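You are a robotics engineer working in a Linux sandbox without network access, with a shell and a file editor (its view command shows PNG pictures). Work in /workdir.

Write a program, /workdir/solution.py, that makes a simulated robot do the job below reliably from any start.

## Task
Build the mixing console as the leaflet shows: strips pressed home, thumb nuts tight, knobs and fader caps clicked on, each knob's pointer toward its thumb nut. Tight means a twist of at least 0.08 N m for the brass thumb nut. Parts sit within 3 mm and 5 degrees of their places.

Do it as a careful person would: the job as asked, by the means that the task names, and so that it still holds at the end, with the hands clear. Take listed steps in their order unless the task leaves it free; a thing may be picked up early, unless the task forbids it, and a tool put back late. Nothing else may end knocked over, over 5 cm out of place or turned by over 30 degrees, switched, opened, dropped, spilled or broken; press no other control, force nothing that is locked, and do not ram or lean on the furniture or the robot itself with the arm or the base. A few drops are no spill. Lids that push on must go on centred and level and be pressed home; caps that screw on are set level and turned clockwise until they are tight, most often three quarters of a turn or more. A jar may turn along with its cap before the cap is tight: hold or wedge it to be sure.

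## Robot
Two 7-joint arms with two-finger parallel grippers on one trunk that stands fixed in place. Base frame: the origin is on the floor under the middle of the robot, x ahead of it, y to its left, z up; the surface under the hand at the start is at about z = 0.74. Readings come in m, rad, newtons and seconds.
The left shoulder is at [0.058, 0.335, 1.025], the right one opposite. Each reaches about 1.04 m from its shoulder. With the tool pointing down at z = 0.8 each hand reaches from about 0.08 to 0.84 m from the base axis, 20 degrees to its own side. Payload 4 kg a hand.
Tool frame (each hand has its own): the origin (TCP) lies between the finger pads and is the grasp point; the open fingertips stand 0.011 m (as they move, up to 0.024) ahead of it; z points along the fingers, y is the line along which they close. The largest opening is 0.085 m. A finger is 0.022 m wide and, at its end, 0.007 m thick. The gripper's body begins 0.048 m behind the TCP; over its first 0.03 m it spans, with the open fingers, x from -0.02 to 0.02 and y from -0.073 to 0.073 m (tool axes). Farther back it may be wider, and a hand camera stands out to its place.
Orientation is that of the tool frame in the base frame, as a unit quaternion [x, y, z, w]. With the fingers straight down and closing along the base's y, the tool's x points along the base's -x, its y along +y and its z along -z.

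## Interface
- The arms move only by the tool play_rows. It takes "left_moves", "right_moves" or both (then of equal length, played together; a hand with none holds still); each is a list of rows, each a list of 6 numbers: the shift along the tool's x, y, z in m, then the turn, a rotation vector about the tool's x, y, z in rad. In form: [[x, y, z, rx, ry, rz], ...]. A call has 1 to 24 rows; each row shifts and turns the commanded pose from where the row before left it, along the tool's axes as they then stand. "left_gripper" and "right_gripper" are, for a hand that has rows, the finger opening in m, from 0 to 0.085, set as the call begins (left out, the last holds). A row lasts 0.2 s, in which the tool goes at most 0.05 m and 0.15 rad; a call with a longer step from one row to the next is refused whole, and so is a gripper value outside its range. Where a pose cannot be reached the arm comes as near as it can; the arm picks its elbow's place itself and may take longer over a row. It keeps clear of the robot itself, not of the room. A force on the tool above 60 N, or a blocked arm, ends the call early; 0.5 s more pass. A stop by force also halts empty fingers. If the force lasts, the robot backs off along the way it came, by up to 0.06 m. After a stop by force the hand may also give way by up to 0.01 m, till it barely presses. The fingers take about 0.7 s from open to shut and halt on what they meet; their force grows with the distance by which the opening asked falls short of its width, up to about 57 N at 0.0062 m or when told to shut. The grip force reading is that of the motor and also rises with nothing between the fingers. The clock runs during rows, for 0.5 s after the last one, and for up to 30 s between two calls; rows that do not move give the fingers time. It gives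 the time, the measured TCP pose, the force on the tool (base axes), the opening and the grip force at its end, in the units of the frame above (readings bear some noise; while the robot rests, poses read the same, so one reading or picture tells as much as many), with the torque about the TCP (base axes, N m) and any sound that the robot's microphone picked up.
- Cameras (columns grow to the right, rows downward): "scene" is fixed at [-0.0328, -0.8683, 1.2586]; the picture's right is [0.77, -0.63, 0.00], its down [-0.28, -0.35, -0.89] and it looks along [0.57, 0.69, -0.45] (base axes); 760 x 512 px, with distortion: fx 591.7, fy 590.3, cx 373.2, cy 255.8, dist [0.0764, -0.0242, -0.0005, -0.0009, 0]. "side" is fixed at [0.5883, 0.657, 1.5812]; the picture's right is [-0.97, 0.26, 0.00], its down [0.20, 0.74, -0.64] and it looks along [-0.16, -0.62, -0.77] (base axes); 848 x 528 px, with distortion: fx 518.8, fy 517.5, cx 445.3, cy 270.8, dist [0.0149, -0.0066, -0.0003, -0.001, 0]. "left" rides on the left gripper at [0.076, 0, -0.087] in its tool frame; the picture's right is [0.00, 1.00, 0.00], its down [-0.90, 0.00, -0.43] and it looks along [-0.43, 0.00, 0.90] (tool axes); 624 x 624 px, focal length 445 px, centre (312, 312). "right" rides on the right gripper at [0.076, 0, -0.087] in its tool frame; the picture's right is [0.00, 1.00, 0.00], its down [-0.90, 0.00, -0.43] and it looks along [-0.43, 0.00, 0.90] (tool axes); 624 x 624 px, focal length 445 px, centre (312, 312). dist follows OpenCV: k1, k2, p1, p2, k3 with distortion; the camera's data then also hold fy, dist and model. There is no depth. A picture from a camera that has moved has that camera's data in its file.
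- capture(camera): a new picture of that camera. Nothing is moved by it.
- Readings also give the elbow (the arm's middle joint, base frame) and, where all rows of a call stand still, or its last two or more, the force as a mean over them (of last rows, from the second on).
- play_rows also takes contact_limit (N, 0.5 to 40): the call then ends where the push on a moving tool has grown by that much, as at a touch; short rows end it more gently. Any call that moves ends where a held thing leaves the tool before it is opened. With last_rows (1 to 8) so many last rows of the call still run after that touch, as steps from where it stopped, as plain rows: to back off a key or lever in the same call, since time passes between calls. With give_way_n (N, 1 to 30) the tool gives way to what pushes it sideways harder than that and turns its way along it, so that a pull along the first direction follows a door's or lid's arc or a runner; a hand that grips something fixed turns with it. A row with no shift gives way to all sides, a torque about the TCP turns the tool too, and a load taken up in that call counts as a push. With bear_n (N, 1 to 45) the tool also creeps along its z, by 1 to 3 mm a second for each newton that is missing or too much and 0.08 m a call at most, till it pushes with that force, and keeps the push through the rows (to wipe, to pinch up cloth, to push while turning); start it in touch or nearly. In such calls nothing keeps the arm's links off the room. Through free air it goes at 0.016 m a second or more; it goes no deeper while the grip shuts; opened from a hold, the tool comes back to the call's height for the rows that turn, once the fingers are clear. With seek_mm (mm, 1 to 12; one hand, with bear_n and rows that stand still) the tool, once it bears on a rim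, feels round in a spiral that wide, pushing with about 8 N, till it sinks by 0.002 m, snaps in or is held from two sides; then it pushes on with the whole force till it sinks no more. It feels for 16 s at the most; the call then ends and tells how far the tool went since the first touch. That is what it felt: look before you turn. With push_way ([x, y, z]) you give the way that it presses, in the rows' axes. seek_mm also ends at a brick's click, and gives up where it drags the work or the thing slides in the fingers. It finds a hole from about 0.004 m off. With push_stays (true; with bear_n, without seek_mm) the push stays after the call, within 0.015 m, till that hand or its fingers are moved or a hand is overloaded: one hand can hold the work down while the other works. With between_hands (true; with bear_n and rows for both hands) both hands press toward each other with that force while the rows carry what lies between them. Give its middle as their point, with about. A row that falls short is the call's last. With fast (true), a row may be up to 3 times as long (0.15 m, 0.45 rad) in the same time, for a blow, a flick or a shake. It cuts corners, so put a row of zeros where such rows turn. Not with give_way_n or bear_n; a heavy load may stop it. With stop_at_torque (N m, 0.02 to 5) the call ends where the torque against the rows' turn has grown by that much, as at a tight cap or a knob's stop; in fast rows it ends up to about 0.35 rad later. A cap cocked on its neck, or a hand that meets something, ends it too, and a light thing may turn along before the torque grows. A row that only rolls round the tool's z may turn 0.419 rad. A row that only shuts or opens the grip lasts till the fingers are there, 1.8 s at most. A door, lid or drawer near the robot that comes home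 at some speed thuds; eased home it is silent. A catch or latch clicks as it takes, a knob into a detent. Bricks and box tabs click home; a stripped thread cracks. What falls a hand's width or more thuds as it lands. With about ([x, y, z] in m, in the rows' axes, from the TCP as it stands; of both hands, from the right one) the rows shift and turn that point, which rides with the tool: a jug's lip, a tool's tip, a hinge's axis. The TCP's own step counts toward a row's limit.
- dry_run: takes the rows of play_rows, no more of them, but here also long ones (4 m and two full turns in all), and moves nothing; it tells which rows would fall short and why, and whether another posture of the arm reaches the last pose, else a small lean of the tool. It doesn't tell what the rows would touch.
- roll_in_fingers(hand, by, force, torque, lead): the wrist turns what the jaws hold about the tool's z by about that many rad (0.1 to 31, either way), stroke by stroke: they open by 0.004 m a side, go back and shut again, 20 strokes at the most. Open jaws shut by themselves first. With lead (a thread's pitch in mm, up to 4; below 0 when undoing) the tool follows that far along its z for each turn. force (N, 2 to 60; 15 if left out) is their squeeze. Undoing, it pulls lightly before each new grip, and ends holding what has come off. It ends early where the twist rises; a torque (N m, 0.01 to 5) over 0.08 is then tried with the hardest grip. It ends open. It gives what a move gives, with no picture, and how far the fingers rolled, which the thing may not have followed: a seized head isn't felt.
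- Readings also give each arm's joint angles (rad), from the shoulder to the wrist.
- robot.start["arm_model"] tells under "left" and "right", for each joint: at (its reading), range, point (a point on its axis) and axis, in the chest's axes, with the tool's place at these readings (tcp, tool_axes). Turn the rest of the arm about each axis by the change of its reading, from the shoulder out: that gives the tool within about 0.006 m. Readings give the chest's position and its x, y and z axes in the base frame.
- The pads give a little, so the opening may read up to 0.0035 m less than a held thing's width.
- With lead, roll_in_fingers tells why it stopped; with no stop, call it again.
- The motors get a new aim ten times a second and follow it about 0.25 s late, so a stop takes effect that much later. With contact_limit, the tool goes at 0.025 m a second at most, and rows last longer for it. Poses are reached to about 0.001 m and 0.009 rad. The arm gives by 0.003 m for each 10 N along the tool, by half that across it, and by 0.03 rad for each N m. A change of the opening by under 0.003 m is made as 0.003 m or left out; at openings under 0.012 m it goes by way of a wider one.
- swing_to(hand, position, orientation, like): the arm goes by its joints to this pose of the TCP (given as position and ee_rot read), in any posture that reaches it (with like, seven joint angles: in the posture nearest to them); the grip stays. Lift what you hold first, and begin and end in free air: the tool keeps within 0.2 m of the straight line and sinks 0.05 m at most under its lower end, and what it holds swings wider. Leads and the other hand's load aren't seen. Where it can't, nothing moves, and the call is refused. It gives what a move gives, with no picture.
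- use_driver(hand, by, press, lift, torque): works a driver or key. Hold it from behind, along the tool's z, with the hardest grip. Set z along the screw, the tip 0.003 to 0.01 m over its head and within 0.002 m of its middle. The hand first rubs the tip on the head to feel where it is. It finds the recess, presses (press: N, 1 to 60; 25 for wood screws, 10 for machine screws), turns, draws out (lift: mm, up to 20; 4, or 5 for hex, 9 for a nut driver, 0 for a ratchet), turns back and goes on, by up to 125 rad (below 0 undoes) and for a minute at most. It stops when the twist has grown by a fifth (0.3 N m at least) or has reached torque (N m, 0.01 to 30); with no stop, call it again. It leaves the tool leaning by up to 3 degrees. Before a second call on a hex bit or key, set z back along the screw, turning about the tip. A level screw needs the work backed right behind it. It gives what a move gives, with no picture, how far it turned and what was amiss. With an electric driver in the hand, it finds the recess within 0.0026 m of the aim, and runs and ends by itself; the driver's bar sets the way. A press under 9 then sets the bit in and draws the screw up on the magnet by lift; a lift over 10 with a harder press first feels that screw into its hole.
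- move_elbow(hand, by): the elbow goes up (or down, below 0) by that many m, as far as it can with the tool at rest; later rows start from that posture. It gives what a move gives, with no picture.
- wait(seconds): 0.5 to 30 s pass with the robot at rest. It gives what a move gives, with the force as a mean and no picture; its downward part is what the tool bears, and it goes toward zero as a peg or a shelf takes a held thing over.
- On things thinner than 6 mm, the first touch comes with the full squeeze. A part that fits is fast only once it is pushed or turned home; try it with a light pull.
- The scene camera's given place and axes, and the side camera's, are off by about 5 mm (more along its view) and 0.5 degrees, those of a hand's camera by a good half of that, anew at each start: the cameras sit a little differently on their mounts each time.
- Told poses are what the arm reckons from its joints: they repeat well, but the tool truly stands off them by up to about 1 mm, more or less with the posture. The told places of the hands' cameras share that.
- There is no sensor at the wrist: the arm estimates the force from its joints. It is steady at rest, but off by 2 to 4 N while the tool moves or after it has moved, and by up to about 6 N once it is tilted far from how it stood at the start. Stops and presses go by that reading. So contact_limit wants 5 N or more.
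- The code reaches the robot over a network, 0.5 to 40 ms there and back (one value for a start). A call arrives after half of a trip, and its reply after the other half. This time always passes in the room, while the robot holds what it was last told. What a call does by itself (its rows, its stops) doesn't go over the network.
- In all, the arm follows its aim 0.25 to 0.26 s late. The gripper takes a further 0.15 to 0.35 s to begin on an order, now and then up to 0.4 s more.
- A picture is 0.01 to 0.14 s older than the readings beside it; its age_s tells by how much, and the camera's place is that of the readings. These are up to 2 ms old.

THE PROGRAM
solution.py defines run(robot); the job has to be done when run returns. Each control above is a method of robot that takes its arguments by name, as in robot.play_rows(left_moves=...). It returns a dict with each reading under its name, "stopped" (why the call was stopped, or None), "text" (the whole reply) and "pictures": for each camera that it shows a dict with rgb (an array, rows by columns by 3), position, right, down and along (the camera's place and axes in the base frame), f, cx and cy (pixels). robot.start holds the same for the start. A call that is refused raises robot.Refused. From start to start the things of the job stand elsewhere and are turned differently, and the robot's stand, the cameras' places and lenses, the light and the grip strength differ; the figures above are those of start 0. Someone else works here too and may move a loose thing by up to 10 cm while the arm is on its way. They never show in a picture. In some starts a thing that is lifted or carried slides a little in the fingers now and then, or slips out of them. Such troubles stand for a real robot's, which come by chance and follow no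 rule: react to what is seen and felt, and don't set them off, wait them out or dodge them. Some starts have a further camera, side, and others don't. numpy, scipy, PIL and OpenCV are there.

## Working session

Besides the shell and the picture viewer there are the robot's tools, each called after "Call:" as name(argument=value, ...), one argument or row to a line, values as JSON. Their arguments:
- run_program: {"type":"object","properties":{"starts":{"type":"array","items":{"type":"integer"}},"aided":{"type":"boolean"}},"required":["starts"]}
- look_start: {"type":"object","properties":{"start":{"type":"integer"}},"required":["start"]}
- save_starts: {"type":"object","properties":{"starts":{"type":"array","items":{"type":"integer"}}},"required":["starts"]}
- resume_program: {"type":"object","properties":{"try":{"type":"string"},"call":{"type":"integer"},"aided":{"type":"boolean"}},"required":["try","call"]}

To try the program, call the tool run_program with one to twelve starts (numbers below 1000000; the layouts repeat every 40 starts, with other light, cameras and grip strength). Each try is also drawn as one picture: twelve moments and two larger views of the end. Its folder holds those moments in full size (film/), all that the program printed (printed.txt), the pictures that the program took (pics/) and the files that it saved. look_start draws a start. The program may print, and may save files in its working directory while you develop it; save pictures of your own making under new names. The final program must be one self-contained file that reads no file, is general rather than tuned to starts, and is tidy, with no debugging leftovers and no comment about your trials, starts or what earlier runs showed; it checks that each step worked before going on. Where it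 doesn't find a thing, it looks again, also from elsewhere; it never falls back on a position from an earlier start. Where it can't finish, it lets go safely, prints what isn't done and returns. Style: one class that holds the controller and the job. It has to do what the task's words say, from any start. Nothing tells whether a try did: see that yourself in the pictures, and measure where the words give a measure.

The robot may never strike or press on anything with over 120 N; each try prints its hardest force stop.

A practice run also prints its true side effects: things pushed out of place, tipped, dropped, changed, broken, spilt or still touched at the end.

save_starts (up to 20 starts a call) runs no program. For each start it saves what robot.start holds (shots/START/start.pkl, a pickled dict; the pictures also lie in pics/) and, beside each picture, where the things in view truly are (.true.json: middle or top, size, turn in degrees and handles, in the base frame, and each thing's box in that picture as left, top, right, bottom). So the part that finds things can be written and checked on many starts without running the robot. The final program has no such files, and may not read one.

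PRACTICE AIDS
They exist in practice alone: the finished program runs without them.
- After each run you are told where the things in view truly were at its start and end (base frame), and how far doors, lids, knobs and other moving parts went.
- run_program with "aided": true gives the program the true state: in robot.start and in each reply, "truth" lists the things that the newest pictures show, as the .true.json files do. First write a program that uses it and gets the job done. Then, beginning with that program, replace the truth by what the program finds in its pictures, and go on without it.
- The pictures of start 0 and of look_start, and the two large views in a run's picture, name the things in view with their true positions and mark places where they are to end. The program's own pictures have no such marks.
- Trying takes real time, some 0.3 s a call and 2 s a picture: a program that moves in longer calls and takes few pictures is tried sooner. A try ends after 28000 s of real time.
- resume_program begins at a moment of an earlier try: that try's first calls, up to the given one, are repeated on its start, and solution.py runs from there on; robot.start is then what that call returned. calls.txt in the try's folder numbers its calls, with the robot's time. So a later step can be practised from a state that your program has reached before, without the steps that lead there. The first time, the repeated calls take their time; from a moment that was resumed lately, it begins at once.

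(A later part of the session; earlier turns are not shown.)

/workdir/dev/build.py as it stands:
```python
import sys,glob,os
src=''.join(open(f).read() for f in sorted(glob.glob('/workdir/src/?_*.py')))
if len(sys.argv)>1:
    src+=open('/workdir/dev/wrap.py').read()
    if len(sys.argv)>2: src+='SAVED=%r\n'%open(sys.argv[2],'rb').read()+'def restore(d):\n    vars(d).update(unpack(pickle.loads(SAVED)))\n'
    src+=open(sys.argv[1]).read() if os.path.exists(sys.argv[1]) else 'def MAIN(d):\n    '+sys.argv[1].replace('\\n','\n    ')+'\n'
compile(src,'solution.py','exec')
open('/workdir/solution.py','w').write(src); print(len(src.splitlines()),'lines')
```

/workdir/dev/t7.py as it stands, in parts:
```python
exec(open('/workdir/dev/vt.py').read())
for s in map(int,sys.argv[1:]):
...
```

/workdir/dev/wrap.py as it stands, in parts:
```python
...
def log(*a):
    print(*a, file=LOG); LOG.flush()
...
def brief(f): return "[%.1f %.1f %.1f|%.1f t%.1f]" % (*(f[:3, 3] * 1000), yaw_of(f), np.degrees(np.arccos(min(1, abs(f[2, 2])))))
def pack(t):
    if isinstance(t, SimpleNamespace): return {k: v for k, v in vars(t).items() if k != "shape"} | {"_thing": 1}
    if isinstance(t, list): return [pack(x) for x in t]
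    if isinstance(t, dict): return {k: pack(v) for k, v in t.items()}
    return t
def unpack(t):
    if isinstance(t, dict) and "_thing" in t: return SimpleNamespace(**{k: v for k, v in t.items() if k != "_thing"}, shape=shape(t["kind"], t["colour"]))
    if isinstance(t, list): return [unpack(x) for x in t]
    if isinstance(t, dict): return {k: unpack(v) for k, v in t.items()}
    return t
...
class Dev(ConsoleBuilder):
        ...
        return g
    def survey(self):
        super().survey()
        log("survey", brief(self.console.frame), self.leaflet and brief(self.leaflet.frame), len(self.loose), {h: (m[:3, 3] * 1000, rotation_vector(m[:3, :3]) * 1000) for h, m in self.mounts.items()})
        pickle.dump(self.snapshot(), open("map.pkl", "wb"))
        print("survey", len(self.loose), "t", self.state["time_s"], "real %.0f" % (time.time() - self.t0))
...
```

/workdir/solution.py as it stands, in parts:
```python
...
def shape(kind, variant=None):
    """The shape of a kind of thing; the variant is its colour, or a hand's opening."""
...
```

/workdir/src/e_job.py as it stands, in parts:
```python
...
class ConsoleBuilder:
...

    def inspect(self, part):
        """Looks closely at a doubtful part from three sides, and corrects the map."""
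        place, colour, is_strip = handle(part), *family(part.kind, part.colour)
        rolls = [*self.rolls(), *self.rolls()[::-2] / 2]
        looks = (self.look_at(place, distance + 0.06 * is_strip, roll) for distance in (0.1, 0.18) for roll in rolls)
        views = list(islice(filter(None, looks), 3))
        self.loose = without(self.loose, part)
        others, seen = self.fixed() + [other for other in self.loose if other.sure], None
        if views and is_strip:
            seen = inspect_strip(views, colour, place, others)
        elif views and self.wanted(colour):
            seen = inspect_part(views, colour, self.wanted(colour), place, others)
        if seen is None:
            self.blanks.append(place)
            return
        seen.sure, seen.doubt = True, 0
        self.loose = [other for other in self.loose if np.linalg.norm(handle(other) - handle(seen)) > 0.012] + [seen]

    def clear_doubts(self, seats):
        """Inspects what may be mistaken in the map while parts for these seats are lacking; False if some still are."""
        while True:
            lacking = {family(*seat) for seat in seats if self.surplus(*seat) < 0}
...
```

```bash
cd /workdir; cat src/d_plan.py
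```

```text
# Planning

SHOULDERS = {"left": np.array([0.058, 0.335, 1.025]), "right": np.array([0.058, -0.335, 1.025])}
UPPER_ARM, FOREARM, HAND_LENGTH, FULL_STRETCH = 0.421, 0.314, 0.3095, 0.726
LEAST_LEAN = 0.2  # With the upper arm nearer to upright than this, the shoulder may swing round.
DOWN = np.diag([-1.0, 1.0, -1.0])
CAMERA = np.array([0.076, 0.0, -0.087])
HOVER = 0.07
UPRIGHT, LYING, INVERTED = range(3)
RELAY_COST = 5.0  # What it costs to set a part down and pick it up once more.
PLAN_CELL, PLAN_CORNER, PLAN_SHAPE = 5 * MM, np.array([-0.1, -1.0]), (400, 300)
# How high over its seat a part is stopped when it misses its bay, stud, shaft or lever.
ENTRY = {"strip": 39.5 * MM, "nut": 10.7 * MM, "large knob": 10.4 * MM, "small knob": 10.4 * MM, "cap": 8.7 * MM}


def backed(frames, distance):
    """Tool poses drawn back along the fingers."""
    return frames @ pose(origin=(0, 0, -distance))


def posture(hand, frames):
    """The arm with its elbow up: where the wrist is, and how far it bends, twists and rolls."""
    x, y, z = np.moveaxis(frames[..., :3, :3], -1, 0)
    wrist = frames[..., :3, 3] - HAND_LENGTH * z
    stretch, out = np.linalg.norm(wrist - SHOULDERS[hand], axis=-1), unit(wrist - SHOULDERS[hand])
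    side = unit(np.cross(UP, out))
    dip = np.arccos(np.clip((stretch ** 2 + FOREARM ** 2 - UPPER_ARM ** 2) / (2 * stretch * FOREARM), -1, 1))[..., None]
    forearm = out * np.cos(dip) - np.cross(out, side) * np.sin(dip)
    hinge = unit(np.cross(forearm, z))
    upper = unit(wrist - FOREARM * forearm - SHOULDERS[hand])
    return SimpleNamespace(wrist=wrist, stretch=stretch, lean=np.arcsin((np.cross(UP, upper) * side).sum(-1)),
                           bend=np.arccos(np.clip((forearm * z).sum(-1), -1, 1)),
                           twist=np.arccos(np.clip((hinge * side).sum(-1), -1, 1)),
                           roll=np.arctan2(-(hinge * x).sum(-1), -(hinge * y).sum(-1)))


def strain(hand, frames):
    """How awkward tool poses are for an arm: near 0 when easy, infinite when out of its range."""
    arm = posture(hand, frames)
    able = ((arm.stretch < FULL_STRETCH) & (arm.stretch > 0.29) & (arm.wrist[..., 0] > 0.24) & (arm.bend > 0.3)
            & (arm.bend < 1.93) & (arm.lean > LEAST_LEAN) & (arm.twist < 1.7) & (np.abs(arm.roll) < 2.8))
    return np.where(able, ((arm.stretch - 0.51) / 0.21) ** 8 + (arm.roll / 2.8) ** 8 + 0.4 * arm.twist ** 2, np.inf)


def working_strain(hand, frames, height=HOVER):
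    """The strain of coming to tool poses along the fingers, which should be level and have to point downward."""
    worst = np.maximum(strain(hand, frames), strain(hand, backed(frames, height)))
    return np.where(frames[..., 2, 2] < -0.3, worst + 2 * (1 + frames[..., 2, 2]) + 6 * frames[..., 2, 1] ** 2, np.inf)


def crowding(frame, opening, others):
    """How tight it is for an open hand to come to a pose along its fingers; infinite if it would touch."""
    points = np.vstack([apply(backed(frame, back), shape("hand", opening).surface) for back in (0, 0.012, 0.03, HOVER)])
    room = distance_to(points, others, 0.012) if points[:, 2].min() > TABLE_Z + MM else 0
    return 3 * (1 - room / 0.012) ** 2 + 3 * max(0, 2.5 - room / MM) if room > 0.8 * MM else np.inf


def blindness(frame, part, others):
    """The share of a part that other things hide from the camera of a hand that hovers over this pose."""
    eye = apply(backed(frame, HOVER), CAMERA)
    points = apply(part.frame, part.shape.corners * 0.7 + part.shape.centre * 0.3)
    return np.mean(cast(eye, unit(points - eye), others)[0] < np.linalg.norm(points - eye, axis=1) - 2 * MM)


def grasp_pair(closing, along, tip, width, play, rests, cost=0.0, final=False):
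    """A way to hold a part, with the camera on either side; directions and mm are in the part's frame.

    The rests tell in which postures the part can be set down so, and its underside in each.
    A final grasp is one with which it can be fitted.
    """
    origin = tip * MM - along * tip_reach(width * MM)
    return [SimpleNamespace(frame=pose(np.c_[np.cross(y, along), y, along], origin), width=width * MM, rests=rests,
                            opening=round((width + play) * MM, 3), cost=cost, final=final) for y in (closing, -closing)]


def strip_grasps():
    """A strip is held by the faces of its tab, by the tab's ends to turn it over, or lying by its body."""
    found, (x, y, _) = [], np.eye(3)
    for tilt in np.radians([0, -25, 25, -45, 45]):
        tip = np.array([0, TAB_Y + 6 * np.sin(tilt), 47 + 11 * abs(np.sin(tilt))])
        found += grasp_pair(x, rotation(x * tilt) @ -UP, tip, 6.7, 14, {UPRIGHT: -UP}, final=tilt == 0)
    for tilt in np.radians([0, -25, 25, -45, 45, -60, 60, -72, 72, -84, 84]):
        tip = np.array([-5.5 * np.sin(tilt), TAB_Y, 46 + 11 * abs(np.sin(tilt))])
        along = rotation(y * tilt) @ -UP
        downs = enumerate((-UP, rotation(y * np.copysign(STRIP_LIE, tilt)) @ -UP))
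        found += grasp_pair(y, along, tip, 24, 9, {rank: down for rank, down in downs if along @ down > 0.3}, 0.3)
    for side, place in product((-1, 1), (-47.5, 25)):
        down = rotation(y * side * STRIP_LIE) @ -UP
        found += grasp_pair(UP, -side * x, np.array([-side * 2, place, PLATE_TOP / 2]), PLATE_TOP, 7, {LYING: down}, 2.0)
    return found


def part_grasps(kind):
    """A small part is held by its sides or its ends, as deeply as its rests allow; in tight places less so."""
    found, form = [], PARTS[kind]
    tilts = np.array([11, 22, 35, 45, 55, 68, 79, 90, 101, 112, 125, 135, 145, 158, 169])
    for angle, tilt in product(range(0, 180, 90 if kind == "cap" else 15), np.radians([0, *tilts, *-tilts, 180])):
        closing = yawed(np.radians(angle))[:, 0]
        width, depth = np.roll([form.width, 23.8 if kind == "cap" else form.width], angle // 90)
        along, side = rotation(closing * tilt) @ -UP, np.cross(UP, closing) * np.sign(tilt)
        downs = {rank: down for rank, down in enumerate((-UP, side, UP)) if along @ down > 0.55}
        for rests in [downs] + [{rank: downs[rank]} for rank in downs if len(downs) > 1]:
            tip, turning = 9 * along, len(rests) > 1
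            for rank, down in rests.items():
                margin = 1.5 if turning else 5.5 if kind == "nut" and tilt == 0 else 3.8
                corner = tip @ down + 11 * np.linalg.norm(np.cross(along, down))
                tip = tip - down * max(0, corner + margin - (depth if rank == LYING else form.height) / 2)
            tip, final = tip + UP * form.height / 2, tilt == 0 and (kind == "nut" or abs(angle - 90) > 55)
            found += grasp_pair(closing, along, tip, width, 12, rests, 0.5 * turning, final)
            found += grasp_pair(closing, along, tip, width, 5, rests, 1.5 + 0.5 * turning, final)
            steep = along @ down > 0.97
            for shallow, aside in product((0, 4), (-7, 0, 7)) if steep else ():
                edge = tip - shallow * along + aside * unit(np.cross(np.cross(down, np.cross(closing, along)), down))
                found += grasp_pair(closing, along, edge, width, 5, rests, 3.0)
                if abs(tilt) == np.pi / 2:
                    found += grasp_pair(UP, along, tip - shallow * along + aside * closing, form.height, 6, rests, 3.0)
    return found


@lru_cache(maxsize=None)
def grasps(kind):
    """All ways to hold a kind of part, each with only those rests in which the hand clears the table."""
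    found, body = strip_grasps() if kind == "strip" else part_grasps(kind), shape(kind, RED).surface
    for grasp in found:
        hand = apply(grasp.frame, shape("hand", grasp.opening).surface)
        grasp.rests = {rank: down for rank, down in grasp.rests.items() if (hand @ down).max() < (body @ down).max() - MM}
    return found


def fitting_options(kind, goal, others):
    """The hands and grasps with which a part can be brought into its seat, each with its cost."""
    options = []
    for grasp in grasps(kind):
        frame = goal @ grasp.frame
        costs = [(grasp.cost + float(working_strain(hand, frame, ENTRY[kind])), hand) for hand in HANDS if grasp.final]
        if any(cost < np.inf for cost, _ in costs):
            tight = crowding(frame, round(grasp.width + 8 * MM, 3), others)
            options += [(cost + tight, hand, grasp) for cost, hand in costs if cost + tight < np.inf]
    return sorted(options, key=lambda option: option[0])


def picking_options(part, choices, others, effort, count):
    """The cheapest of some hands and grasps with which a part can be picked up where it lies."""
    frames = part.frame @ np.array([grasp.frame for _, _, grasp in choices]).reshape(-1, 4, 4)
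    by_hand = {hand: working_strain(hand, frames) + effort(hand, frames) for hand in HANDS}
    costs = [cost + by_hand[hand][index] for index, (cost, hand, _) in enumerate(choices)]
    options = []
    for index in np.argsort(costs):
        if costs[index] == np.inf or len(options) == count and costs[index] > options[-1][0]:
            break
        _, hand, grasp = choices[index]
        cost = costs[index] + crowding(frames[index], grasp.opening, others)
        if cost < np.inf:
            options.append((cost + 4 * blindness(frames[index], part, others), hand, grasp))
            options = sorted(options, key=lambda option: option[0])[:count]
    return options


def plan_cells(points):
    """The columns and rows of points in the plans of the table."""
    return np.clip((points[..., :2] - PLAN_CORNER) / PLAN_CELL, 0, np.array(PLAN_SHAPE[::-1]) - 1).astype(np.int32)


def height_plan(things):
    """A plan of the table that holds the height of each thing over its outline."""
    heights = np.zeros(PLAN_SHAPE, np.float32)
    for corners in sorted((apply(thing.frame, thing.shape.corners) for thing in things), key=lambda c: c[:, 2].max()):
        cv2.fillConvexPoly(heights, cv2.convexHull(plan_cells(corners)), corners[:, 2].max() - TABLE_Z)
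    return heights


def free_rests(part, underside, bench, others):
    """Poses in which a part may be set down on the bench, and a cost for the nearness of other things."""
    on_bench = cv2.fillConvexPoly(np.zeros(PLAN_SHAPE, np.uint8), plan_cells(bench), 1)
    gaps = cv2.distanceTransform((height_plan(others) == 0).astype(np.uint8), cv2.DIST_L2, 5) * PLAN_CELL * on_bench
    places = np.argwhere(gaps[::5, ::5] > 0.025)[:, ::-1] * 5 * PLAN_CELL + PLAN_CORNER
    spins = [resting(part.kind, part.colour, yawed(yaw) @ lying_on(underside), np.zeros(2)).frame
             for yaw in np.radians(range(0, 360, 20))]
    rests = np.array(spins)[:, None].repeat(len(places), 1)
    rests[..., :2, 3] += places
    rests = rests.reshape(-1, 4, 4)
    spine = part.shape.centre + np.outer(np.linspace(-1, 1, 7), [0, part.shape.half[1], 0])
    cells = plan_cells((rests[:, None, :3, :3] @ spine[..., None])[..., 0] + rests[:, None, :3, 3])
    gap = gaps[cells[..., 1], cells[..., 0]].min(1) - part.shape.half[0 if underside[2] < -0.9 else 2]
    return rests[gap > 0.015], 2 * np.maximum(1 - gap[gap > 0.015] / 0.06, 0)


def plan_rest(part, picks, onward, underside, bench, others):
    """The best pick and place on the bench for a part, so that it can be taken on from there."""
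    rests, costs = free_rests(part, underside, bench, others)
    if not picks or not onward or len(rests) == 0:
        return None
    onward_costs = np.array([cost + working_strain(hand, rests @ grasp.frame) for cost, hand, grasp in onward])
    costs = costs + onward_costs.min(0) + 2 * np.linalg.norm(rests[:, :2, 3] - part.frame[:2, 3], axis=1)
    totals = np.array([costs + cost + working_strain(hand, rests @ grasp.frame)
                       + 0.15 * rolling(hand, part.frame @ grasp.frame, rests @ grasp.frame) for cost, hand, grasp in picks])
    for pick, rest in zip(*np.unravel_index(np.argsort(totals, axis=None)[:1200:3], totals.shape)):
        (_, hand, grasp), (_, _, regrasp) = picks[pick], onward[onward_costs[:, rest].argmin()]
        if totals[pick, rest] < np.inf and all(crowding(rests[rest] @ g.frame, g.opening, others) < 1 for g in (grasp, regrasp)):
            return SimpleNamespace(hand=hand, grasp=grasp, rest=rests[rest])
    return None


def rolling(hand, start, goal):
    return np.abs(posture(hand, goal).roll - posture(hand, start).roll)


def plan_relay(part, rank, fittings, bench, others, effort):
    """The cost and plan of setting a part down in a posture, so that it can then be brought into a better one."""
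    choices = [(grasp.cost, hand, grasp) for grasp in grasps(part.kind) for hand in HANDS if rank in grasp.rests]
    picks = picking_options(part, choices, others, effort, 8)
    for cost, _, first in picks:
        underside = first.rests[rank]
        alike = [choice for choice in picks if choice[2].rests[rank] @ underside > 0.999]
        onward = [(0, hand, grasp) for _, hand, grasp in choices if grasp.rests[rank] @ underside > 0.999
                  and grasp.frame[:3, 2] @ grasp.rests.get(rank - 1, np.zeros(3)) > 0.45]
        plan = plan_rest(part, alike, fittings[:8] if rank == UPRIGHT else onward, underside, bench, others)
        if plan is not None:
            return cost, plan
    return np.inf, None


def plan_part(part, goal, fixed, loose, bench, effort):
    """How to take a part: straight to its seat, or else first to a better place or posture on the bench."""
    others = fixed + [other for other in loose if other is not part]
    fittings = fitting_options(part.kind, goal, fixed)
    direct = [(cost - fittings[0][0] + 0.1 * rolling(hand, part.frame @ grasp.frame, goal @ grasp.frame), hand, grasp)
              for cost, hand, grasp in fittings if part.frame[2, 2] > 0.9]
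    least, best = np.inf, None
    for least, hand, grasp in picking_options(part, direct, others, effort, 1):
        best = SimpleNamespace(hand=hand, grasp=grasp, rest=None)
    for rank in (UPRIGHT, LYING, INVERTED):
        if fittings and least > (rank + 1) * RELAY_COST:
            cost, plan = plan_relay(part, rank, fittings, bench, others, effort)
            if cost + (rank + 1) * RELAY_COST < least:
                least, best = cost + (rank + 1) * RELAY_COST, plan
    return best


def tool_frame(numbers):
    """A tool pose from its place, its lean from upright about x and y, and its spin."""
    return pose(rotation([*numbers[3:5], 0]) @ yawed(numbers[5]) @ DOWN, numbers[:3])


def tool_numbers(frame):
    lean = unit(np.cross(-UP, frame[:3, 2])) * np.arccos(np.clip(-frame[2, 2], -1, 1))
    upright = rotation(-lean) @ frame[:3, :3] @ DOWN
    return np.r_[frame[:3, 3], lean[:2], np.arctan2(upright[1, 0], upright[0, 0])]


def aloft(hand, frame, load, floor):
    """The nearest tool pose that is in reach and keeps the load's points over the floor, a plan of heights."""
    for _ in range(2):
        points = apply(frame, load)
        frame = shifted(frame, UP * max(0, np.max(TABLE_Z + floor[tuple(plan_cells(points).T[::-1])] - points[:, 2])))
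        span = frame[:3, 3] - HAND_LENGTH * frame[:3, 2] - SHOULDERS[hand]
        flat = np.linalg.norm(span[:2])
        near, far, past_elbow = np.sqrt(np.maximum(np.array([0.28, FULL_STRETCH + 2 * MM, FOREARM]) ** 2 - (
            span[2] - np.array([0, 0, UPPER_ARM * np.cos(LEAST_LEAN)])) ** 2, 0))
        allowed = np.clip(flat, max(near, UPPER_ARM * np.sin(LEAST_LEAN) + past_elbow), far)
        frame = shifted(frame, np.r_[span[:2] * (allowed / flat - 1), 0])
    return frame


def plan_route(hand, start, goal, roll, load, floor, tall, carrying):
    """Tool poses that lead up, across and down, within the wrist's roll and clear of tall things.

    What is carried stays low and goes gently, so that it would not fall far.
    """
    ends = [aloft(hand, frame, load, floor) for frame in (start, goal)]
    (first, last), stride = (tool_numbers(frame) for frame in ends), 0.028 if carrying else 0.044
    if carrying:
        first[2] = last[2] = min(first[2], last[2])
    spin, best = wrapped(last[5] - first[5]), (1.0, None)
    detours = ([0, 0, 0], [-0.1, 0, 0], [-0.2, 0, 0.05], [-0.1, 0, 0.2])
    for detour, turn in product(detours, (spin, spin - np.sign(spin) * 2 * np.pi)):
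        last[5], aside = first[5] + turn, np.r_[detour, 0, 0, 0]
        keys, frames = [first, first + aside, last + aside, last], ends[:1]
        for a, b in zip(keys, keys[1:]):
            count = int(np.ceil(max(np.linalg.norm((b - a)[:3]) / stride, np.linalg.norm((b - a)[3:]) / 0.135)))
            frames += [aloft(hand, tool_frame(a + (b - a) * (i + 1) / count), load, floor) for i in range(count)]
        if carrying:
            heights = maximum_filter1d([frame[2, 3] for frame in frames], 3)
            frames = [aloft(hand, shifted(frame, UP * (z - frame[2, 3])), load, floor) for frame, z in zip(frames, heights)]
        arm = posture(hand, np.array([start, *frames]))
        rolls = np.unwrap(arm.roll) - arm.roll[0] + roll
        room = distance_to(np.vstack([apply(frame, load) for frame in frames]), tall, 0.015)
        fault = (max(0, np.abs(rolls).max() - 3) + max(0, arm.bend.max() - 2) + max(0, 0.15 - arm.bend.min())
                 + 10 * max(0, 0.2 - arm.wrist[:, 0].min()) + 70 * (0.015 - room))
        best = min(best, (fault, frames + [goal]), key=lambda route: route[0])
        if fault < 1e-6:
            break
    return best[1]


def vantage(hand, point, distance, roll, others):
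    """A tool pose that points at a place with this wrist roll, and leans no more than it has to."""
    out = unit((point - SHOULDERS[hand]) * [1, 1, 0])
    for lean in sorted(np.arange(-0.4, 0.95, 0.1), key=abs):
        axes = rotation(np.cross(out, UP) * lean) @ yawed(np.arctan2(out[1], out[0]) + np.pi - roll) @ DOWN
        frame = backed(pose(axes, point), distance)
        if strain(hand, frame) < 1 and distance_to(apply(frame, shape("hand", 0.085).surface), others) >= 0.03:
            return frame
    return None


def worst_stretch(console_frames):
    """For poses of the console: how far the nearer arm has to stretch for the farthest seat."""
    tools = np.array([backed(seat_of(kind, bay) @ grasps(kind)[0].frame, ENTRY[kind]) for kind in STEPS for bay in COLOURS])
    return np.min([posture(hand, console_frames[..., None, :, :] @ tools).stretch for hand in HANDS], axis=0).max(-1)


def plan_console(console, home, others):
    """A pose for the console, close to its home, in which the arms reach all its seats."""
    shifts = [(x, y, 0) for x, y in product(np.arange(-0.045, 0.046, 0.005), repeat=2) if np.hypot(x, y) <= 0.0451]
    motions = list(product(shifts, np.radians(np.arange(-18, 19, 3))))
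    frames = np.array([pose(yawed(turn) @ home[:3, :3], home[:3, 3] + shift) for shift, turn in motions])
    costs = 400 * np.maximum(worst_stretch(frames) - 0.708, 0) + [10 * np.hypot(*s[:2]) + 8 * abs(t) for s, t in motions]
    points = np.vstack([apply(other.frame, other.shape.surface[::2]) for other in others])
    best = np.argsort(costs)[:150]
    crowded = [200 * (0.012 - distance_to(points, [moved(console, frames[index])], 0.012)) for index in best]
    return frames[best[np.argmin(costs[best] + crowded)]]
```

```bash
cd /workdir; python3 - <<'E'
import re
for f in ('dev/wrap.py','dev/vt.py'):
    s=open(f).read()
    s=s.replace('''if isinstance(t, dict) and "_thing" in t: return SimpleNamespace(**{k: v for k, v in t.items() if k != "_thing"}, shape=shape(t["kind"], t["colour"]))''',
'''if isinstance(t, dict) and "_thing" in t: return SimpleNamespace(**{k: unpack(v) for k, v in t.items() if k != "_thing"}, **({"shape": shape(t["kind"], t["colour"])} if "kind" in t else {}))''')
    s=s.replace('''return {k: v for k, v in vars(t).items() if k != "shape"} | {"_thing": 1}''','''return {k: pack(v) for k, v in vars(t).items() if k != "shape"} | {"_thing": 1}''')
    open(f,'w').write(s)
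s=open('dev/wrap.py').read()
s=s.replace('''    def survey(self):''','''    def inspect(self, part):
        log(" INSPECT", part.kind, part.colour, brief(part.frame), part.sure, "%.2f" % part.doubt)
        n = list(self.loose); super().inspect(part)
        log(" inspected", [(p.kind, p.colour, brief(p.frame)) for p in self.loose if not any(p is q for q in n)])
    def take_in(self, views):
        n = list(self.loose); t = time.process_time(); super().take_in(views)
        d = lambda a, b: [(p.kind, p.colour, brief(p.frame), bool(p.sure), round(p.doubt, 2)) for p in a if not any(p is q for q in b)]
        if d(n, self.loose) or d(self.loose, n): log("  take_in %.1fs" % (time.process_time() - t), "-", d(n, self.loose), "+", d(self.loose, n))
    def examine(self, part):
        r = super().examine(part); log("  examine", r and brief(r.frame)); return r
    def attempt(self, action, *arguments):
        def logged(*a):
            try: return action(*a)
            except (RuntimeError, self.robot.Refused) as e:
                log("!! attempt", action.__name__, repr(e)); raise
        return super().attempt(logged, *arguments)
    def twist(self, frame, width, angle):
        log(" TWIST %.1f" % np.degrees(angle)); print("twist %.1f" % np.degrees(angle)); return super().twist(frame, width, angle)
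    def press_top(self, part):
        log(" PRESS_TOP"); return super().press_top(part)
    def survey(self):''')
open('dev/wrap.py','w').write(s)
E
python3 dev/build.py "d.build()"; python3 -m pyflakes solution.py 2>&1 | head; cat dev/t5.py dev/t7.py
```

```text
1947 lines
python3.13: No module named pyflakes
exec(open('/workdir/dev/vt.py').read())
ims=[]
for s in map(int,sys.argv[1:]):
    P=survey_pics(s); V=[]; T={t['name']:t for t in truth(s)}
    for h in HANDS:
        tone=table_tone(P[h]); V+=[view_of(p,tone) for p in P[h]]
    t0=time.time(); con=find_console(V); t=T['console frame']
    yaw=lambda th:np.degrees(np.arctan2(-th.frame[0,1],th.frame[1,1]))
    print(s,'console',np.round((middle(con)-t['centre'])*1000,1),round(yaw(con)-t['yaw'],1),'%.1fs'%(time.time()-t0),end=' ')
    t0=time.time(); lf=find_leaflet(V,[con]); print('leaflet',None if lf is None else (lf.frame[:3,3],round(yaw(lf),1)),'%.1fs'%(time.time()-t0))
    known=[con]+([lf] if lf else []); t0=time.time()
    for c,n in COLOURS.items():
        st=find_strip(V,c,known); t=T[n+' channel strip']
        print('    ',n,None if st is None else (np.round((middle(st)-t['centre'])*1000).tolist(),int((yaw(st)-t['yaw']+180)%360-180),round(st.frame[2,0]),t['tilt']),end='')
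        if st: known.append(st)
    print(' %.1fs'%(time.time()-t0))
    pickle.dump([(k.kind,k.colour,k.frame) for k in known],open(f'dev/known{s}.pkl','wb'))
exec(open('/workdir/dev/vt.py').read())
for s in map(int,sys.argv[1:]):
    P=survey_pics(s); V=[]; T=truth(s)
    for h in HANDS:
        tone=table_tone(P[h]); V+=[view_of(p,tone) for p in P[h]]
    K=[make_thing(*k) for k in load(f'dev/known{s}.pkl')]
    t0=time.time(); B=[b for v in V for b in part_blobs(v,K)]
    groups=[]
    for b in B:
        for g in groups:
            if g[0].colour==b.colour and np.linalg.norm(g[0].place-b.place)<0.016: g.append(b); break
        else: groups.append([b])
    print('start',s,len(B),len(groups)); got=[]; worst=0; Y=[]
    for g in groups:
        G=[part_guesses(b.view,b.colour,b.centre,K) for b in g]
        sc={k:np.mean([x[k][0] for x in G]) for k in G[0]}; k=min(sc,key=sc.get)
        t=min(T,key=lambda t:np.linalg.norm(t['centre']-g[0].place)); name=t['name'] if np.linalg.norm(t['centre']-g[0].place)<0.015 else '-'
        yaws=[int((np.degrees(np.arctan2(x[k][1].frame[1,0],x[k][1].frame[0,0]))-(t['yaw'] if name!='-' else 0)+180)%360-180) for x in G]
        v=np.sort(list(sc.values())); got.append((k,g[0].colour))
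        wrong=[min(x,key=lambda k:x[k][0])!=k for x in G]
        if 'knob' in name: Y+=yaws
        if v[0]>0.2 or v[1]-v[0]<0.05 or (name!='-' and not all(w in name for w in k.split())) or any(wrong) or ('knob' in name and max(map(abs,yaws))>15):
            print('  ',COLOURS[g[0].colour][:3],g[0].place[:2].round(2),k,'|',name,'|',np.round(list(sc.values()),2),yaws,sum(wrong))
    print('  %.1fs'%(time.time()-t0),len(set(got)),'yaw err med',np.median(np.abs(Y)))
```

Call:
run_program(
  starts=[0,4,7,8],
  aided=true,
)

```text
start 0: the program ran to its end; ended at 1627 s after 664 calls; force stops 0; side effects: none; picture: runs/017_start0/film.png
truly, at the start (base frame, m): console frame middle [0.587, -0.094, 0.772], turned -89.0 degrees; red channel strip middle [0.434, -0.517, 0.76], turned 179.0 degrees; yellow channel strip middle [0.63, 0.101, 0.772], turned -89.0 degrees; green channel strip middle [0.419, 0.052, 0.76], turned 1.0 degrees; blue channel strip middle [0.626, -0.266, 0.772], turned -91.0 degrees; brass thumb nut middle [0.728, -0.361, 0.747], turned 172.0 degrees; brass thumb nut middle [0.556, -0.335, 0.747], turned -86.0 degrees; brass thumb nut middle [0.719, 0.194, 0.747], turned 16.0 degrees; brass thumb nut middle [0.614, 0.281, 0.747], turned 91.0 degrees; large red knob middle [0.436, 0.41, 0.749], turned -125.0 degrees; large yellow knob middle [0.519, -0.476, 0.749], turned 96.0 degrees; large green knob middle [0.447, -0.189, 0.749], turned -22.0 degrees; large blue knob middle [0.428, 0.354, 0.749], turned 124.0 degrees; small red knob middle [0.4, 0.23, 0.749], turned 87.0 degrees; small yellow knob middle [0.654, -0.451, 0.749], turned 99.0 degrees; small green knob middle [0.594, -0.529, 0.749], turned -52.0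 degrees
truly, at the end (base frame, m): console frame middle [0.587, -0.094, 0.772], turned -89.0 degrees; red channel strip middle [0.595, -0.004, 0.783], turned -89.0 degrees; yellow channel strip middle [0.595, -0.046, 0.783], turned -89.0 degrees; green channel strip middle [0.596, -0.087, 0.783], turned -89.0 degrees; blue channel strip middle [0.596, -0.13, 0.783], turned -89.0 degrees; brass thumb nut middle [0.672, -0.086, 0.801], turned 83.0 degrees; brass thumb nut middle [0.671, -0.002, 0.801], turned -174.0 degrees; brass thumb nut middle [0.671, -0.044, 0.801], turned -78.0 degrees; brass thumb nut middle [0.672, -0.128, 0.801], turned 2.0 degrees; large red knob middle [0.636, -0.003, 0.804], turned -89.0 degrees; large yellow knob middle [0.636, -0.045, 0.804], turned -91.0 degrees; large green knob middle [0.637, -0.087, 0.804], turned -89.0 degrees; large blue knob middle [0.637, -0.129, 0.804], turned -89.0 degrees; small red knob middle [0.604, -0.003, 0.804], turned -89.0 degrees; small yellow knob middle [0.604, -0.045, 0.804], turned -91.0 degrees; small green knob middle [0.605, -0.087, 0.804], turned -90.0 degrees
survey 20 t 45.3 real 131
The console is built.
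t 1627.1 real 1823 calls 664

start 4: the program ran to its end; ended at 1516 s after 588 calls; force stops 0; side effects: none; picture: runs/017_start4/film.png
truly, at the start (base frame, m): console frame middle [0.476, 0.008, 0.772], turned -13.0 degrees; red channel strip middle [0.692, -0.45, 0.76], turned -90.0 degrees; yellow channel strip middle [0.593, 0.179, 0.772], turned -89.0 degrees; green channel strip middle [0.574, 0.328, 0.76], turned -111.0 degrees; blue channel strip middle [0.573, -0.162, 0.772], turned -89.0 degrees; brass thumb nut middle [0.498, -0.456, 0.747], turned 105.0 degrees; brass thumb nut middle [0.414, -0.28, 0.747], turned -139.0 degrees; brass thumb nut middle [0.573, 0.519, 0.747], turned 135.0 degrees; brass thumb nut middle [0.375, 0.2, 0.747], turned -51.0 degrees; large red knob middle [0.324, 0.169, 0.749], turned -34.0 degrees; large yellow knob middle [0.563, -0.264, 0.749], turned 137.0 degrees; large green knob middle [0.486, -0.341, 0.749], turned 69.0 degrees; large blue knob middle [0.614, 0.459, 0.749], turned 101.0 degrees; small red knob middle [0.479, 0.498, 0.749], turned 172.0 degrees; small yellow knob middle [0.651, -0.278, 0.749], turned 179.0 degrees; small green knob middle [0.498, -0.29, 0.749], turned 136.0 degrees
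truly, at the end (base frame, m): console frame middle [0.476, 0.008, 0.772], turned -13.0 degrees; red channel strip middle [0.39, 0.037, 0.783], turned -13.0 degrees; yellow channel strip middle [0.431, 0.027, 0.783], turned -13.0 degrees; green channel strip middle [0.472, 0.017, 0.783], turned -13.0 degrees; blue channel strip middle [0.513, 0.008, 0.783], turned -14.0 degrees; brass thumb nut middle [0.531, 0.082, 0.801], turned 95.0 degrees; brass thumb nut middle [0.449, 0.101, 0.801], turned -165.0 degrees; brass thumb nut middle [0.49, 0.091, 0.801], turned 123.0 degrees; brass thumb nut middle [0.408, 0.111, 0.801], turned -62.0 degrees; large red knob middle [0.4, 0.077, 0.804], turned -13.0 degrees; large yellow knob middle [0.44, 0.067, 0.804], turned -12.0 degrees; large green knob middle [0.482, 0.057, 0.804], turned -14.0 degrees; large blue knob middle [0.523, 0.047, 0.804], turned -13.0 degrees; small red knob middle [0.393, 0.046, 0.804], turned -12.0 degrees; small yellow knob middle [0.433, 0.036, 0.804], turned -13.0 degrees; small green knob middle [0.474, 0.026, 0.804], turned -14.0 degrees
survey 20 t 45.5 real 132
thumb nut of the yellow strip: the nut has slipped
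The console is built.
t 1516.2 real 1734 calls 588

start 7: the program ran to its end; ended at 1536 s after 621 calls; force stops 0; side effects: none; picture: runs/017_start7/film.png
truly, at the start (base frame, m): console frame middle [0.479, 0.058, 0.772], turned -88.0 degrees; red channel strip middle [0.36, -0.413, 0.76], turned 152.0 degrees; yellow channel strip middle [0.513, 0.233, 0.772], turned -87.0 degrees; green channel strip middle [0.569, 0.324, 0.76], turned 78.0 degrees; blue channel strip middle [0.524, -0.131, 0.772], turned -89.0 degrees; brass thumb nut middle [0.517, -0.32, 0.747], turned -174.0 degrees; brass thumb nut middle [0.477, -0.256, 0.747], turned -147.0 degrees; brass thumb nut middle [0.577, 0.568, 0.747], turned 98.0 degrees; brass thumb nut middle [0.58, 0.457, 0.747], turned -99.0 degrees; large red knob middle [0.279, 0.425, 0.749], turned -14.0 degrees; large yellow knob middle [0.64, -0.314, 0.749], turned -79.0 degrees; large green knob middle [0.331, -0.034, 0.749], turned -176.0 degrees; large blue knob middle [0.321, 0.202, 0.749], turned 2.0 degrees; small red knob middle [0.548, 0.53, 0.749], turned -85.0 degrees; small yellow knob middle [0.589, -0.329, 0.749], turned -162.0 degrees; small green knob middle [0.63, -0.081, 0.749], turned -87.0 degrees
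truly, at the end (base frame, m): console frame middle [0.479, 0.058, 0.772], turned -88.0 degrees; red channel strip middle [0.484, 0.148, 0.783], turned -88.0 degrees; yellow channel strip middle [0.485, 0.106, 0.783], turned -87.0 degrees; green channel strip middle [0.487, 0.064, 0.783], turned -88.0 degrees; blue channel strip middle [0.489, 0.022, 0.783], turned -88.0 degrees; brass thumb nut middle [0.563, 0.067, 0.801], turned 100.0 degrees; brass thumb nut middle [0.56, 0.151, 0.801], turned 129.0 degrees; brass thumb nut middle [0.565, 0.025, 0.801], turned 13.0 degrees; brass thumb nut middle [0.561, 0.109, 0.801], turned 175.0 degrees; large red knob middle [0.525, 0.15, 0.804], turned -87.0 degrees; large yellow knob middle [0.526, 0.108, 0.804], turned -87.0 degrees; large green knob middle [0.528, 0.066, 0.804], turned -88.0 degrees; large blue knob middle [0.53, 0.024, 0.804], turned -87.0 degrees; small red knob middle [0.493, 0.149, 0.804], turned -87.0 degrees; small yellow knob middle [0.494, 0.107, 0.804], turned -89.0 degrees; small green knob middle [0.496, 0.065, 0.804], turned -88.0 degrees
survey 20 t 45.4 real 125
The console is built.
t 1536.0 real 1818 calls 621

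start 8: the program ran to its end; ended at 1555 s after 622 calls; force stops 0; side effects: none; picture: runs/017_start8/film.png
truly, at the start (base frame, m): console frame middle [0.58, 0.016, 0.772], turned -88.0 degrees; red channel strip middle [0.736, 0.004, 0.76], turned 3.0 degrees; yellow channel strip middle [0.455, 0.259, 0.76], turned 176.0 degrees; green channel strip middle [0.618, 0.315, 0.76], turned -161.0 degrees; blue channel strip middle [0.557, -0.164, 0.76], turned 91.0 degrees; brass thumb nut middle [0.507, -0.297, 0.747], turned 25.0 degrees; brass thumb nut middle [0.488, -0.503, 0.747], turned -42.0 degrees; brass thumb nut middle [0.694, 0.186, 0.747], turned -140.0 degrees; brass thumb nut middle [0.717, 0.316, 0.747], turned -24.0 degrees; large red knob middle [0.744, 0.231, 0.749], turned -109.0 degrees; large yellow knob middle [0.78, -0.394, 0.749], turned 10.0 degrees; large green knob middle [0.677, -0.48, 0.749], turned -3.0 degrees; large blue knob middle [0.751, 0.456, 0.749], turned 108.0 degrees; small red knob middle [0.665, 0.53, 0.749], turned 126.0 degrees; small yellow knob middle [0.696, -0.199, 0.749], turned -29.0 degrees; small green knob middle [0.386, -0.34, 0.749], turned 2.0 degrees
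truly, at the end (base frame, m): console frame middle [0.58, 0.016, 0.772], turned -88.0 degrees; red channel strip middle [0.585, 0.106, 0.783], turned -88.0 degrees; yellow channel strip middle [0.587, 0.064, 0.783], turned -88.0 degrees; green channel strip middle [0.588, 0.022, 0.783], turned -88.0 degrees; blue channel strip middle [0.59, -0.02, 0.783], turned -88.0 degrees; brass thumb nut middle [0.664, 0.025, 0.801], turned -60.0 degrees; brass thumb nut middle [0.666, -0.017, 0.801], turned -127.0 degrees; brass thumb nut middle [0.661, 0.109, 0.801], turned 136.0 degrees; brass thumb nut middle [0.663, 0.067, 0.801], turned -112.0 degrees; large red knob middle [0.626, 0.108, 0.804], turned -89.0 degrees; large yellow knob middle [0.628, 0.066, 0.804], turned -87.0 degrees; large green knob middle [0.629, 0.024, 0.804], turned -87.0 degrees; large blue knob middle [0.631, -0.018, 0.804], turned -88.0 degrees; small red knob middle [0.594, 0.106, 0.804], turned -89.0 degrees; small yellow knob middle [0.596, 0.065, 0.804], turned -86.0 degrees; small green knob middle [0.597, 0.023, 0.804], turned -87.0 degrees
survey 20 t 45.4 real 134
The console is built.
t 1554.6 real 1769 calls 622
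```

View /workdir/runs/017_start4/film.png

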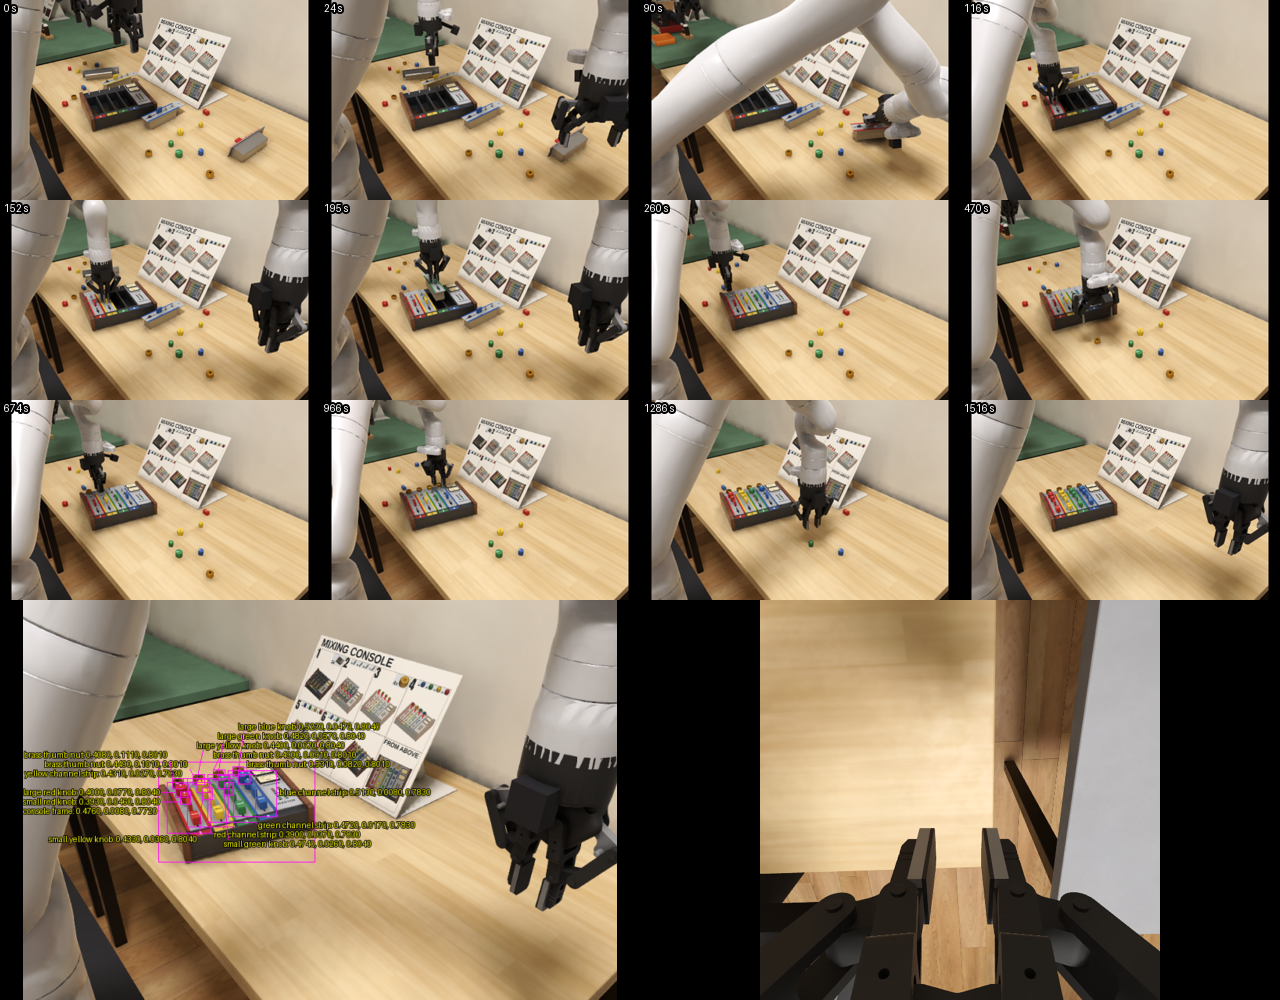

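```bash
cd /workdir; cp solution.py dev/sol_017.py; for s in 0 4 7 8; do echo "--- $s"; grep -E "INSPECT|inspected|REPLAN|!!|TWIST|PRESS_TOP|take_in|slip|left the tool|thud" runs/017_start$s/log.txt | cut -c1-260 | tail -n +2 | head -40; done; cat runs/017_start4/printed.txt | tail -30
```

```text
--- 0
  take_in 0.4s - [('cap', 1, '[412.5 -375.6 740.0|158.1 t0.0]', True, np.float64(0.3)), ('large knob', 2, '[518.7 -476.5 740.0|90.0 t0.0]', True, np.float64(0.32))] + [('cap', 1, '[412.2 -374.6 740.0|156.9 t0.0]', True, np.float64(0.17)), ('large knob', 2, '[5
  take_in 0.4s - [('nut', None, '[555.9 -334.7 740.0|-0.0 t0.0]', True, np.float64(0.31))] + [('nut', None, '[556.0 -334.0 740.0|-0.0 t0.0]', True, np.float64(0.29))]
  take_in 0.3s - [('cap', 2, '[603.3 183.9 740.0|63.4 t0.0]', True, np.float64(0.29))] + [('cap', 2, '[603.7 183.9 740.0|61.7 t0.0]', True, np.float64(0.23))]
  take_in 0.4s - [('small knob', 4, '[603.9 -369.7 740.0|84.0 t0.0]', True, np.float64(0.28))] + [('small knob', 4, '[603.7 -369.7 740.0|84.0 t0.0]', True, np.float64(0.2))]
  take_in 0.2s - [('small knob', 4, '[603.7 -369.7 740.0|84.0 t0.0]', True, np.float64(0.2))] + [('small knob', 4, '[603.5 -369.7 740.0|87.0 t0.0]', True, np.float64(0.19))]
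  take_in 0.2s - [('cap', 2, '[603.7 183.9 740.0|61.7 t0.0]', True, np.float64(0.23))] + [('cap', 2, '[603.9 184.0 740.0|60.0 t0.0]', True, np.float64(0.22))]
  take_in 0.2s - [('small knob', 2, '[653.8 -451.5 740.0|96.0 t0.0]', True, np.float64(0.31))] + [('small knob', 2, '[653.3 -451.4 740.0|99.0 t0.0]', True, np.float64(0.24))]
  take_in 0.3s - [('cap', 2, '[603.9 184.0 740.0|60.0 t0.0]', True, np.float64(0.22))] + [('cap', 2, '[605.0 182.2 740.0|60.0 t0.0]', True, np.float64(0.22))]
  take_in 0.2s - [('large knob', 4, '[427.3 355.1 740.0|123.0 t0.0]', True, np.float64(0.27))] + [('large knob', 4, '[427.5 354.6 740.0|123.0 t0.0]', True, np.float64(0.17))]
  take_in 0.2s - [('small knob', 3, '[593.3 -529.8 740.0|-45.0 t0.0]', True, np.float64(0.34))] + [('small knob', 3, '[593.6 -529.5 740.0|-54.0 t0.0]', True, np.float64(0.2))]
  take_in 0.2s - [('small knob', 1, '[399.2 230.7 740.0|90.0 t0.0]', True, np.float64(0.27))] + [('small knob', 1, '[399.7 230.5 740.0|87.0 t0.0]', True, np.float64(0.15))]
  take_in 0.2s - [('small knob', 3, '[593.6 -529.5 740.0|-54.0 t0.0]', True, np.float64(0.2))] + [('small knob', 3, '[593.2 -529.3 740.0|-51.0 t0.0]', True, np.float64(0.19))]
  take_in 0.3s - [('cap', 4, '[782.0 -62.7 740.0|18.4 t0.0]', True, np.float64(0.22))] + [('cap', 4, '[782.2 -62.7 740.0|16.7 t0.0]', True, np.float64(0.2))]
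--- 4
  take_in 0.4s - [('small knob', 3, '[499.6 -289.6 740.0|135.0 t0.0]', True, np.float64(0.31)), ('small knob', 2, '[652.2 -277.8 740.0|180.0 t0.0]', True, np.float64(0.29))] + [('small knob', 2, '[651.8 -277.7 740.0|177.0 t0.0]', True, np.float64(0.25)), ('sma
  take_in 0.3s - [('cap', 2, '[501.3 442.1 740.0|141.9 t0.0]', True, np.float64(0.28))] + [('cap', 2, '[502.0 443.1 740.0|138.4 t0.0]', True, np.float64(0.25))]
  take_in 0.4s - [('large knob', 4, '[615.2 460.5 740.0|102.0 t0.0]', True, np.float64(0.29))] + [('large knob', 4, '[615.3 458.5 740.0|93.0 t0.0]', True, np.float64(0.2))]
  take_in 0.5s - [('small knob', 2, '[651.8 -277.7 740.0|177.0 t0.0]', True, np.float64(0.25)), ('small knob', 3, '[498.0 -289.7 740.0|144.0 t0.0]', True, np.float64(0.26))] + [('small knob', 2, '[652.2 -277.7 740.0|177.0 t0.0]', True, np.float64(0.25)), ('sma
  take_in 0.2s - [('cap', 4, '[444.2 256.3 740.0|-3.4 t0.0]', True, np.float64(0.25))] + [('cap', 4, '[444.9 255.4 740.0|-0.0 t0.0]', True, np.float64(0.16))]
  take_in 0.3s - [('large knob', 3, '[487.1 -340.6 740.0|72.0 t0.0]', True, np.float64(0.29))] + [('large knob', 3, '[486.9 -341.1 740.0|69.0 t0.0]', True, np.float64(0.2))]
   c194 t460 r n18  [424.4 -177.9 811.0|131.6 t0.5] w0.0 [0.8 0.3 0.6] q0.6,0.6,0.3 r1.01/1.27 ['stopped in row 6 (right hand): the held thing left the tool; the commanded pose is now the measured one']
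!!  RuntimeError('the nut has slipped')
!! attempt bring RuntimeError('the nut has slipped')
  take_in 0.4s - [('large knob', 2, '[565.1 -263.3 740.0|138.0 t0.0]', True, np.float64(0.29))] + [('large knob', 2, '[421.3 -209.8 740.0|39.0 t0.0]', True, np.float64(0.27)), ('large knob', 2, '[565.6 -263.2 740.0|138.0 t0.0]', True, np.float64(0.25))]
 INSPECT large knob 2 [421.3 -209.8 740.0|39.0 t0.0] True 0.27
 inspected [('nut', None, '[421.3 -209.5 740.0|-0.0 t0.0]')]
  take_in 0.2s - [('small knob', 3, '[499.2 -289.1 740.0|138.0 t0.0]', True, np.float64(0.24))] + [('small knob', 3, '[498.9 -289.6 740.0|147.0 t0.0]', True, np.float64(0.21))]
  take_in 0.3s - [('small knob', 4, '[545.8 -377.9 740.0|66.0 t0.0]', True, np.float64(0.31)), ('large knob', 3, '[486.9 -341.1 740.0|69.0 t0.0]', True, np.float64(0.2))] + [('large knob', 3, '[487.6 -341.6 740.0|66.0 t0.0]', True, np.float64(0.19)), ('small k
  take_in 0.4s - [('small knob', 4, '[545.9 -378.7 740.0|60.0 t0.0]', True, np.float64(0.2))] + [('small knob', 4, '[545.4 -378.1 740.0|63.0 t0.0]', True, np.float64(0.2))]
  take_in 0.2s - [('cap', 1, '[729.4 -233.6 740.0|-5.2 t0.0]', True, np.float64(0.29))] + [('cap', 1, '[729.1 -233.2 740.0|-5.2 t0.0]', True, np.float64(0.18))]
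 REPLAN
 INSPECT cap 2 [502.0 443.1 740.0|138.4 t0.0] False 0.00
 inspected [('cap', 2, '[501.1 441.0 740.0|140.2 t0.0]')]
--- 7
  take_in 0.2s - [('small knob', 4, '[464.6 -450.3 740.0|153.0 t0.0]', True, np.float64(0.31))] + [('small knob', 4, '[466.0 -449.7 740.0|150.0 t0.0]', True, np.float64(0.18))]
 PRESS_TOP
  take_in 0.4s - [('cap', 2, '[424.2 394.3 740.0|66.9 t0.0]', True, np.float64(0.25)), ('large knob', 4, '[320.6 203.8 740.0|6.0 t0.0]', True, np.float64(0.26))] + [('cap', 2, '[423.4 394.8 740.0|63.4 t0.0]', True, np.float64(0.22)), ('large knob', 4, '[319.5 
  take_in 0.3s - [('nut', None, '[476.3 -257.6 740.0|-0.0 t0.0]', True, np.float64(0.27))] + [('nut', None, '[477.3 -257.5 740.0|-0.0 t0.0]', True, np.float64(0.22))]
  take_in 0.3s - [('small knob', 1, '[548.7 531.2 740.0|-87.0 t0.0]', True, np.float64(0.31)), ('nut', None, '[577.4 568.6 740.0|-0.0 t0.0]', True, np.float64(0.3))] + [('small knob', 1, '[547.3 531.0 740.0|-84.0 t0.0]', True, np.float64(0.19)), ('nut', None, 
  take_in 0.2s - [('small knob', 2, '[587.9 -330.1 740.0|-162.0 t0.0]', True, np.float64(0.32))] + [('small knob', 2, '[588.6 -329.0 740.0|-162.0 t0.0]', True, np.float64(0.26))]
  take_in 0.3s - [('cap', 4, '[340.1 366.6 740.0|33.4 t0.0]', True, np.float64(0.25))] + [('cap', 4, '[340.3 366.6 740.0|35.2 t0.0]', True, np.float64(0.22))]
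  take_in 0.3s - [('small knob', 1, '[547.3 531.0 740.0|-84.0 t0.0]', True, np.float64(0.19))] + [('small knob', 1, '[547.5 531.1 740.0|-87.0 t0.0]', True, np.float64(0.17))]
  take_in 0.3s - [('small knob', 2, '[588.6 -329.0 740.0|-162.0 t0.0]', True, np.float64(0.26))] + [('small knob', 2, '[588.5 -329.3 740.0|-159.0 t0.0]', True, np.float64(0.2))]
--- 8
  take_in 0.3s - [('small knob', 2, '[696.3 -197.7 740.0|-27.0 t0.0]', True, np.float64(0.3))] + [('small knob', 2, '[696.4 -197.2 740.0|-27.0 t0.0]', True, np.float64(0.25))]
  take_in 0.3s - [('cap', 2, '[431.0 383.9 740.0|75.0 t0.0]', True, np.float64(0.29))] + [('cap', 2, '[431.0 383.7 740.0|75.0 t0.0]', True, np.float64(0.24))]
  take_in 0.3s - [('cap', 2, '[431.0 383.7 740.0|75.0 t0.0]', True, np.float64(0.24))] + [('cap', 2, '[431.0 383.4 740.0|75.0 t0.0]', True, np.float64(0.23))]
  take_in 0.3s - [('small knob', 2, '[696.4 -197.2 740.0|-27.0 t0.0]', True, np.float64(0.25))] + [('small knob', 2, '[696.6 -197.1 740.0|-30.0 t0.0]', True, np.float64(0.19))]
  take_in 0.5s - [('large knob', 1, '[745.1 232.9 740.0|-108.0 t0.0]', True, np.float64(0.28))] + [('large knob', 1, '[744.6 232.5 740.0|-108.0 t0.0]', True, np.float64(0.17))]
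  take_in 0.3s - [('small knob', 4, '[533.3 -366.4 740.0|168.0 t0.0]', True, np.float64(0.31)), ('cap', 1, '[427.6 -206.2 740.0|45.0 t0.0]', True, np.float64(0.27))] + [('cap', 1, '[427.0 -208.2 740.0|45.0 t0.0]', True, np.float64(0.21)), ('small knob', 4, '[5
  take_in 0.2s - [('small knob', 1, '[664.7 531.9 740.0|132.0 t0.0]', True, np.float64(0.33))] + [('small knob', 1, '[664.5 531.3 740.0|129.0 t0.0]', True, np.float64(0.21))]
survey 20 t 45.5 real 132
thumb nut of the yellow strip: the nut has slipped
The console is built.
t 1516.2 real 1734 calls 588
```

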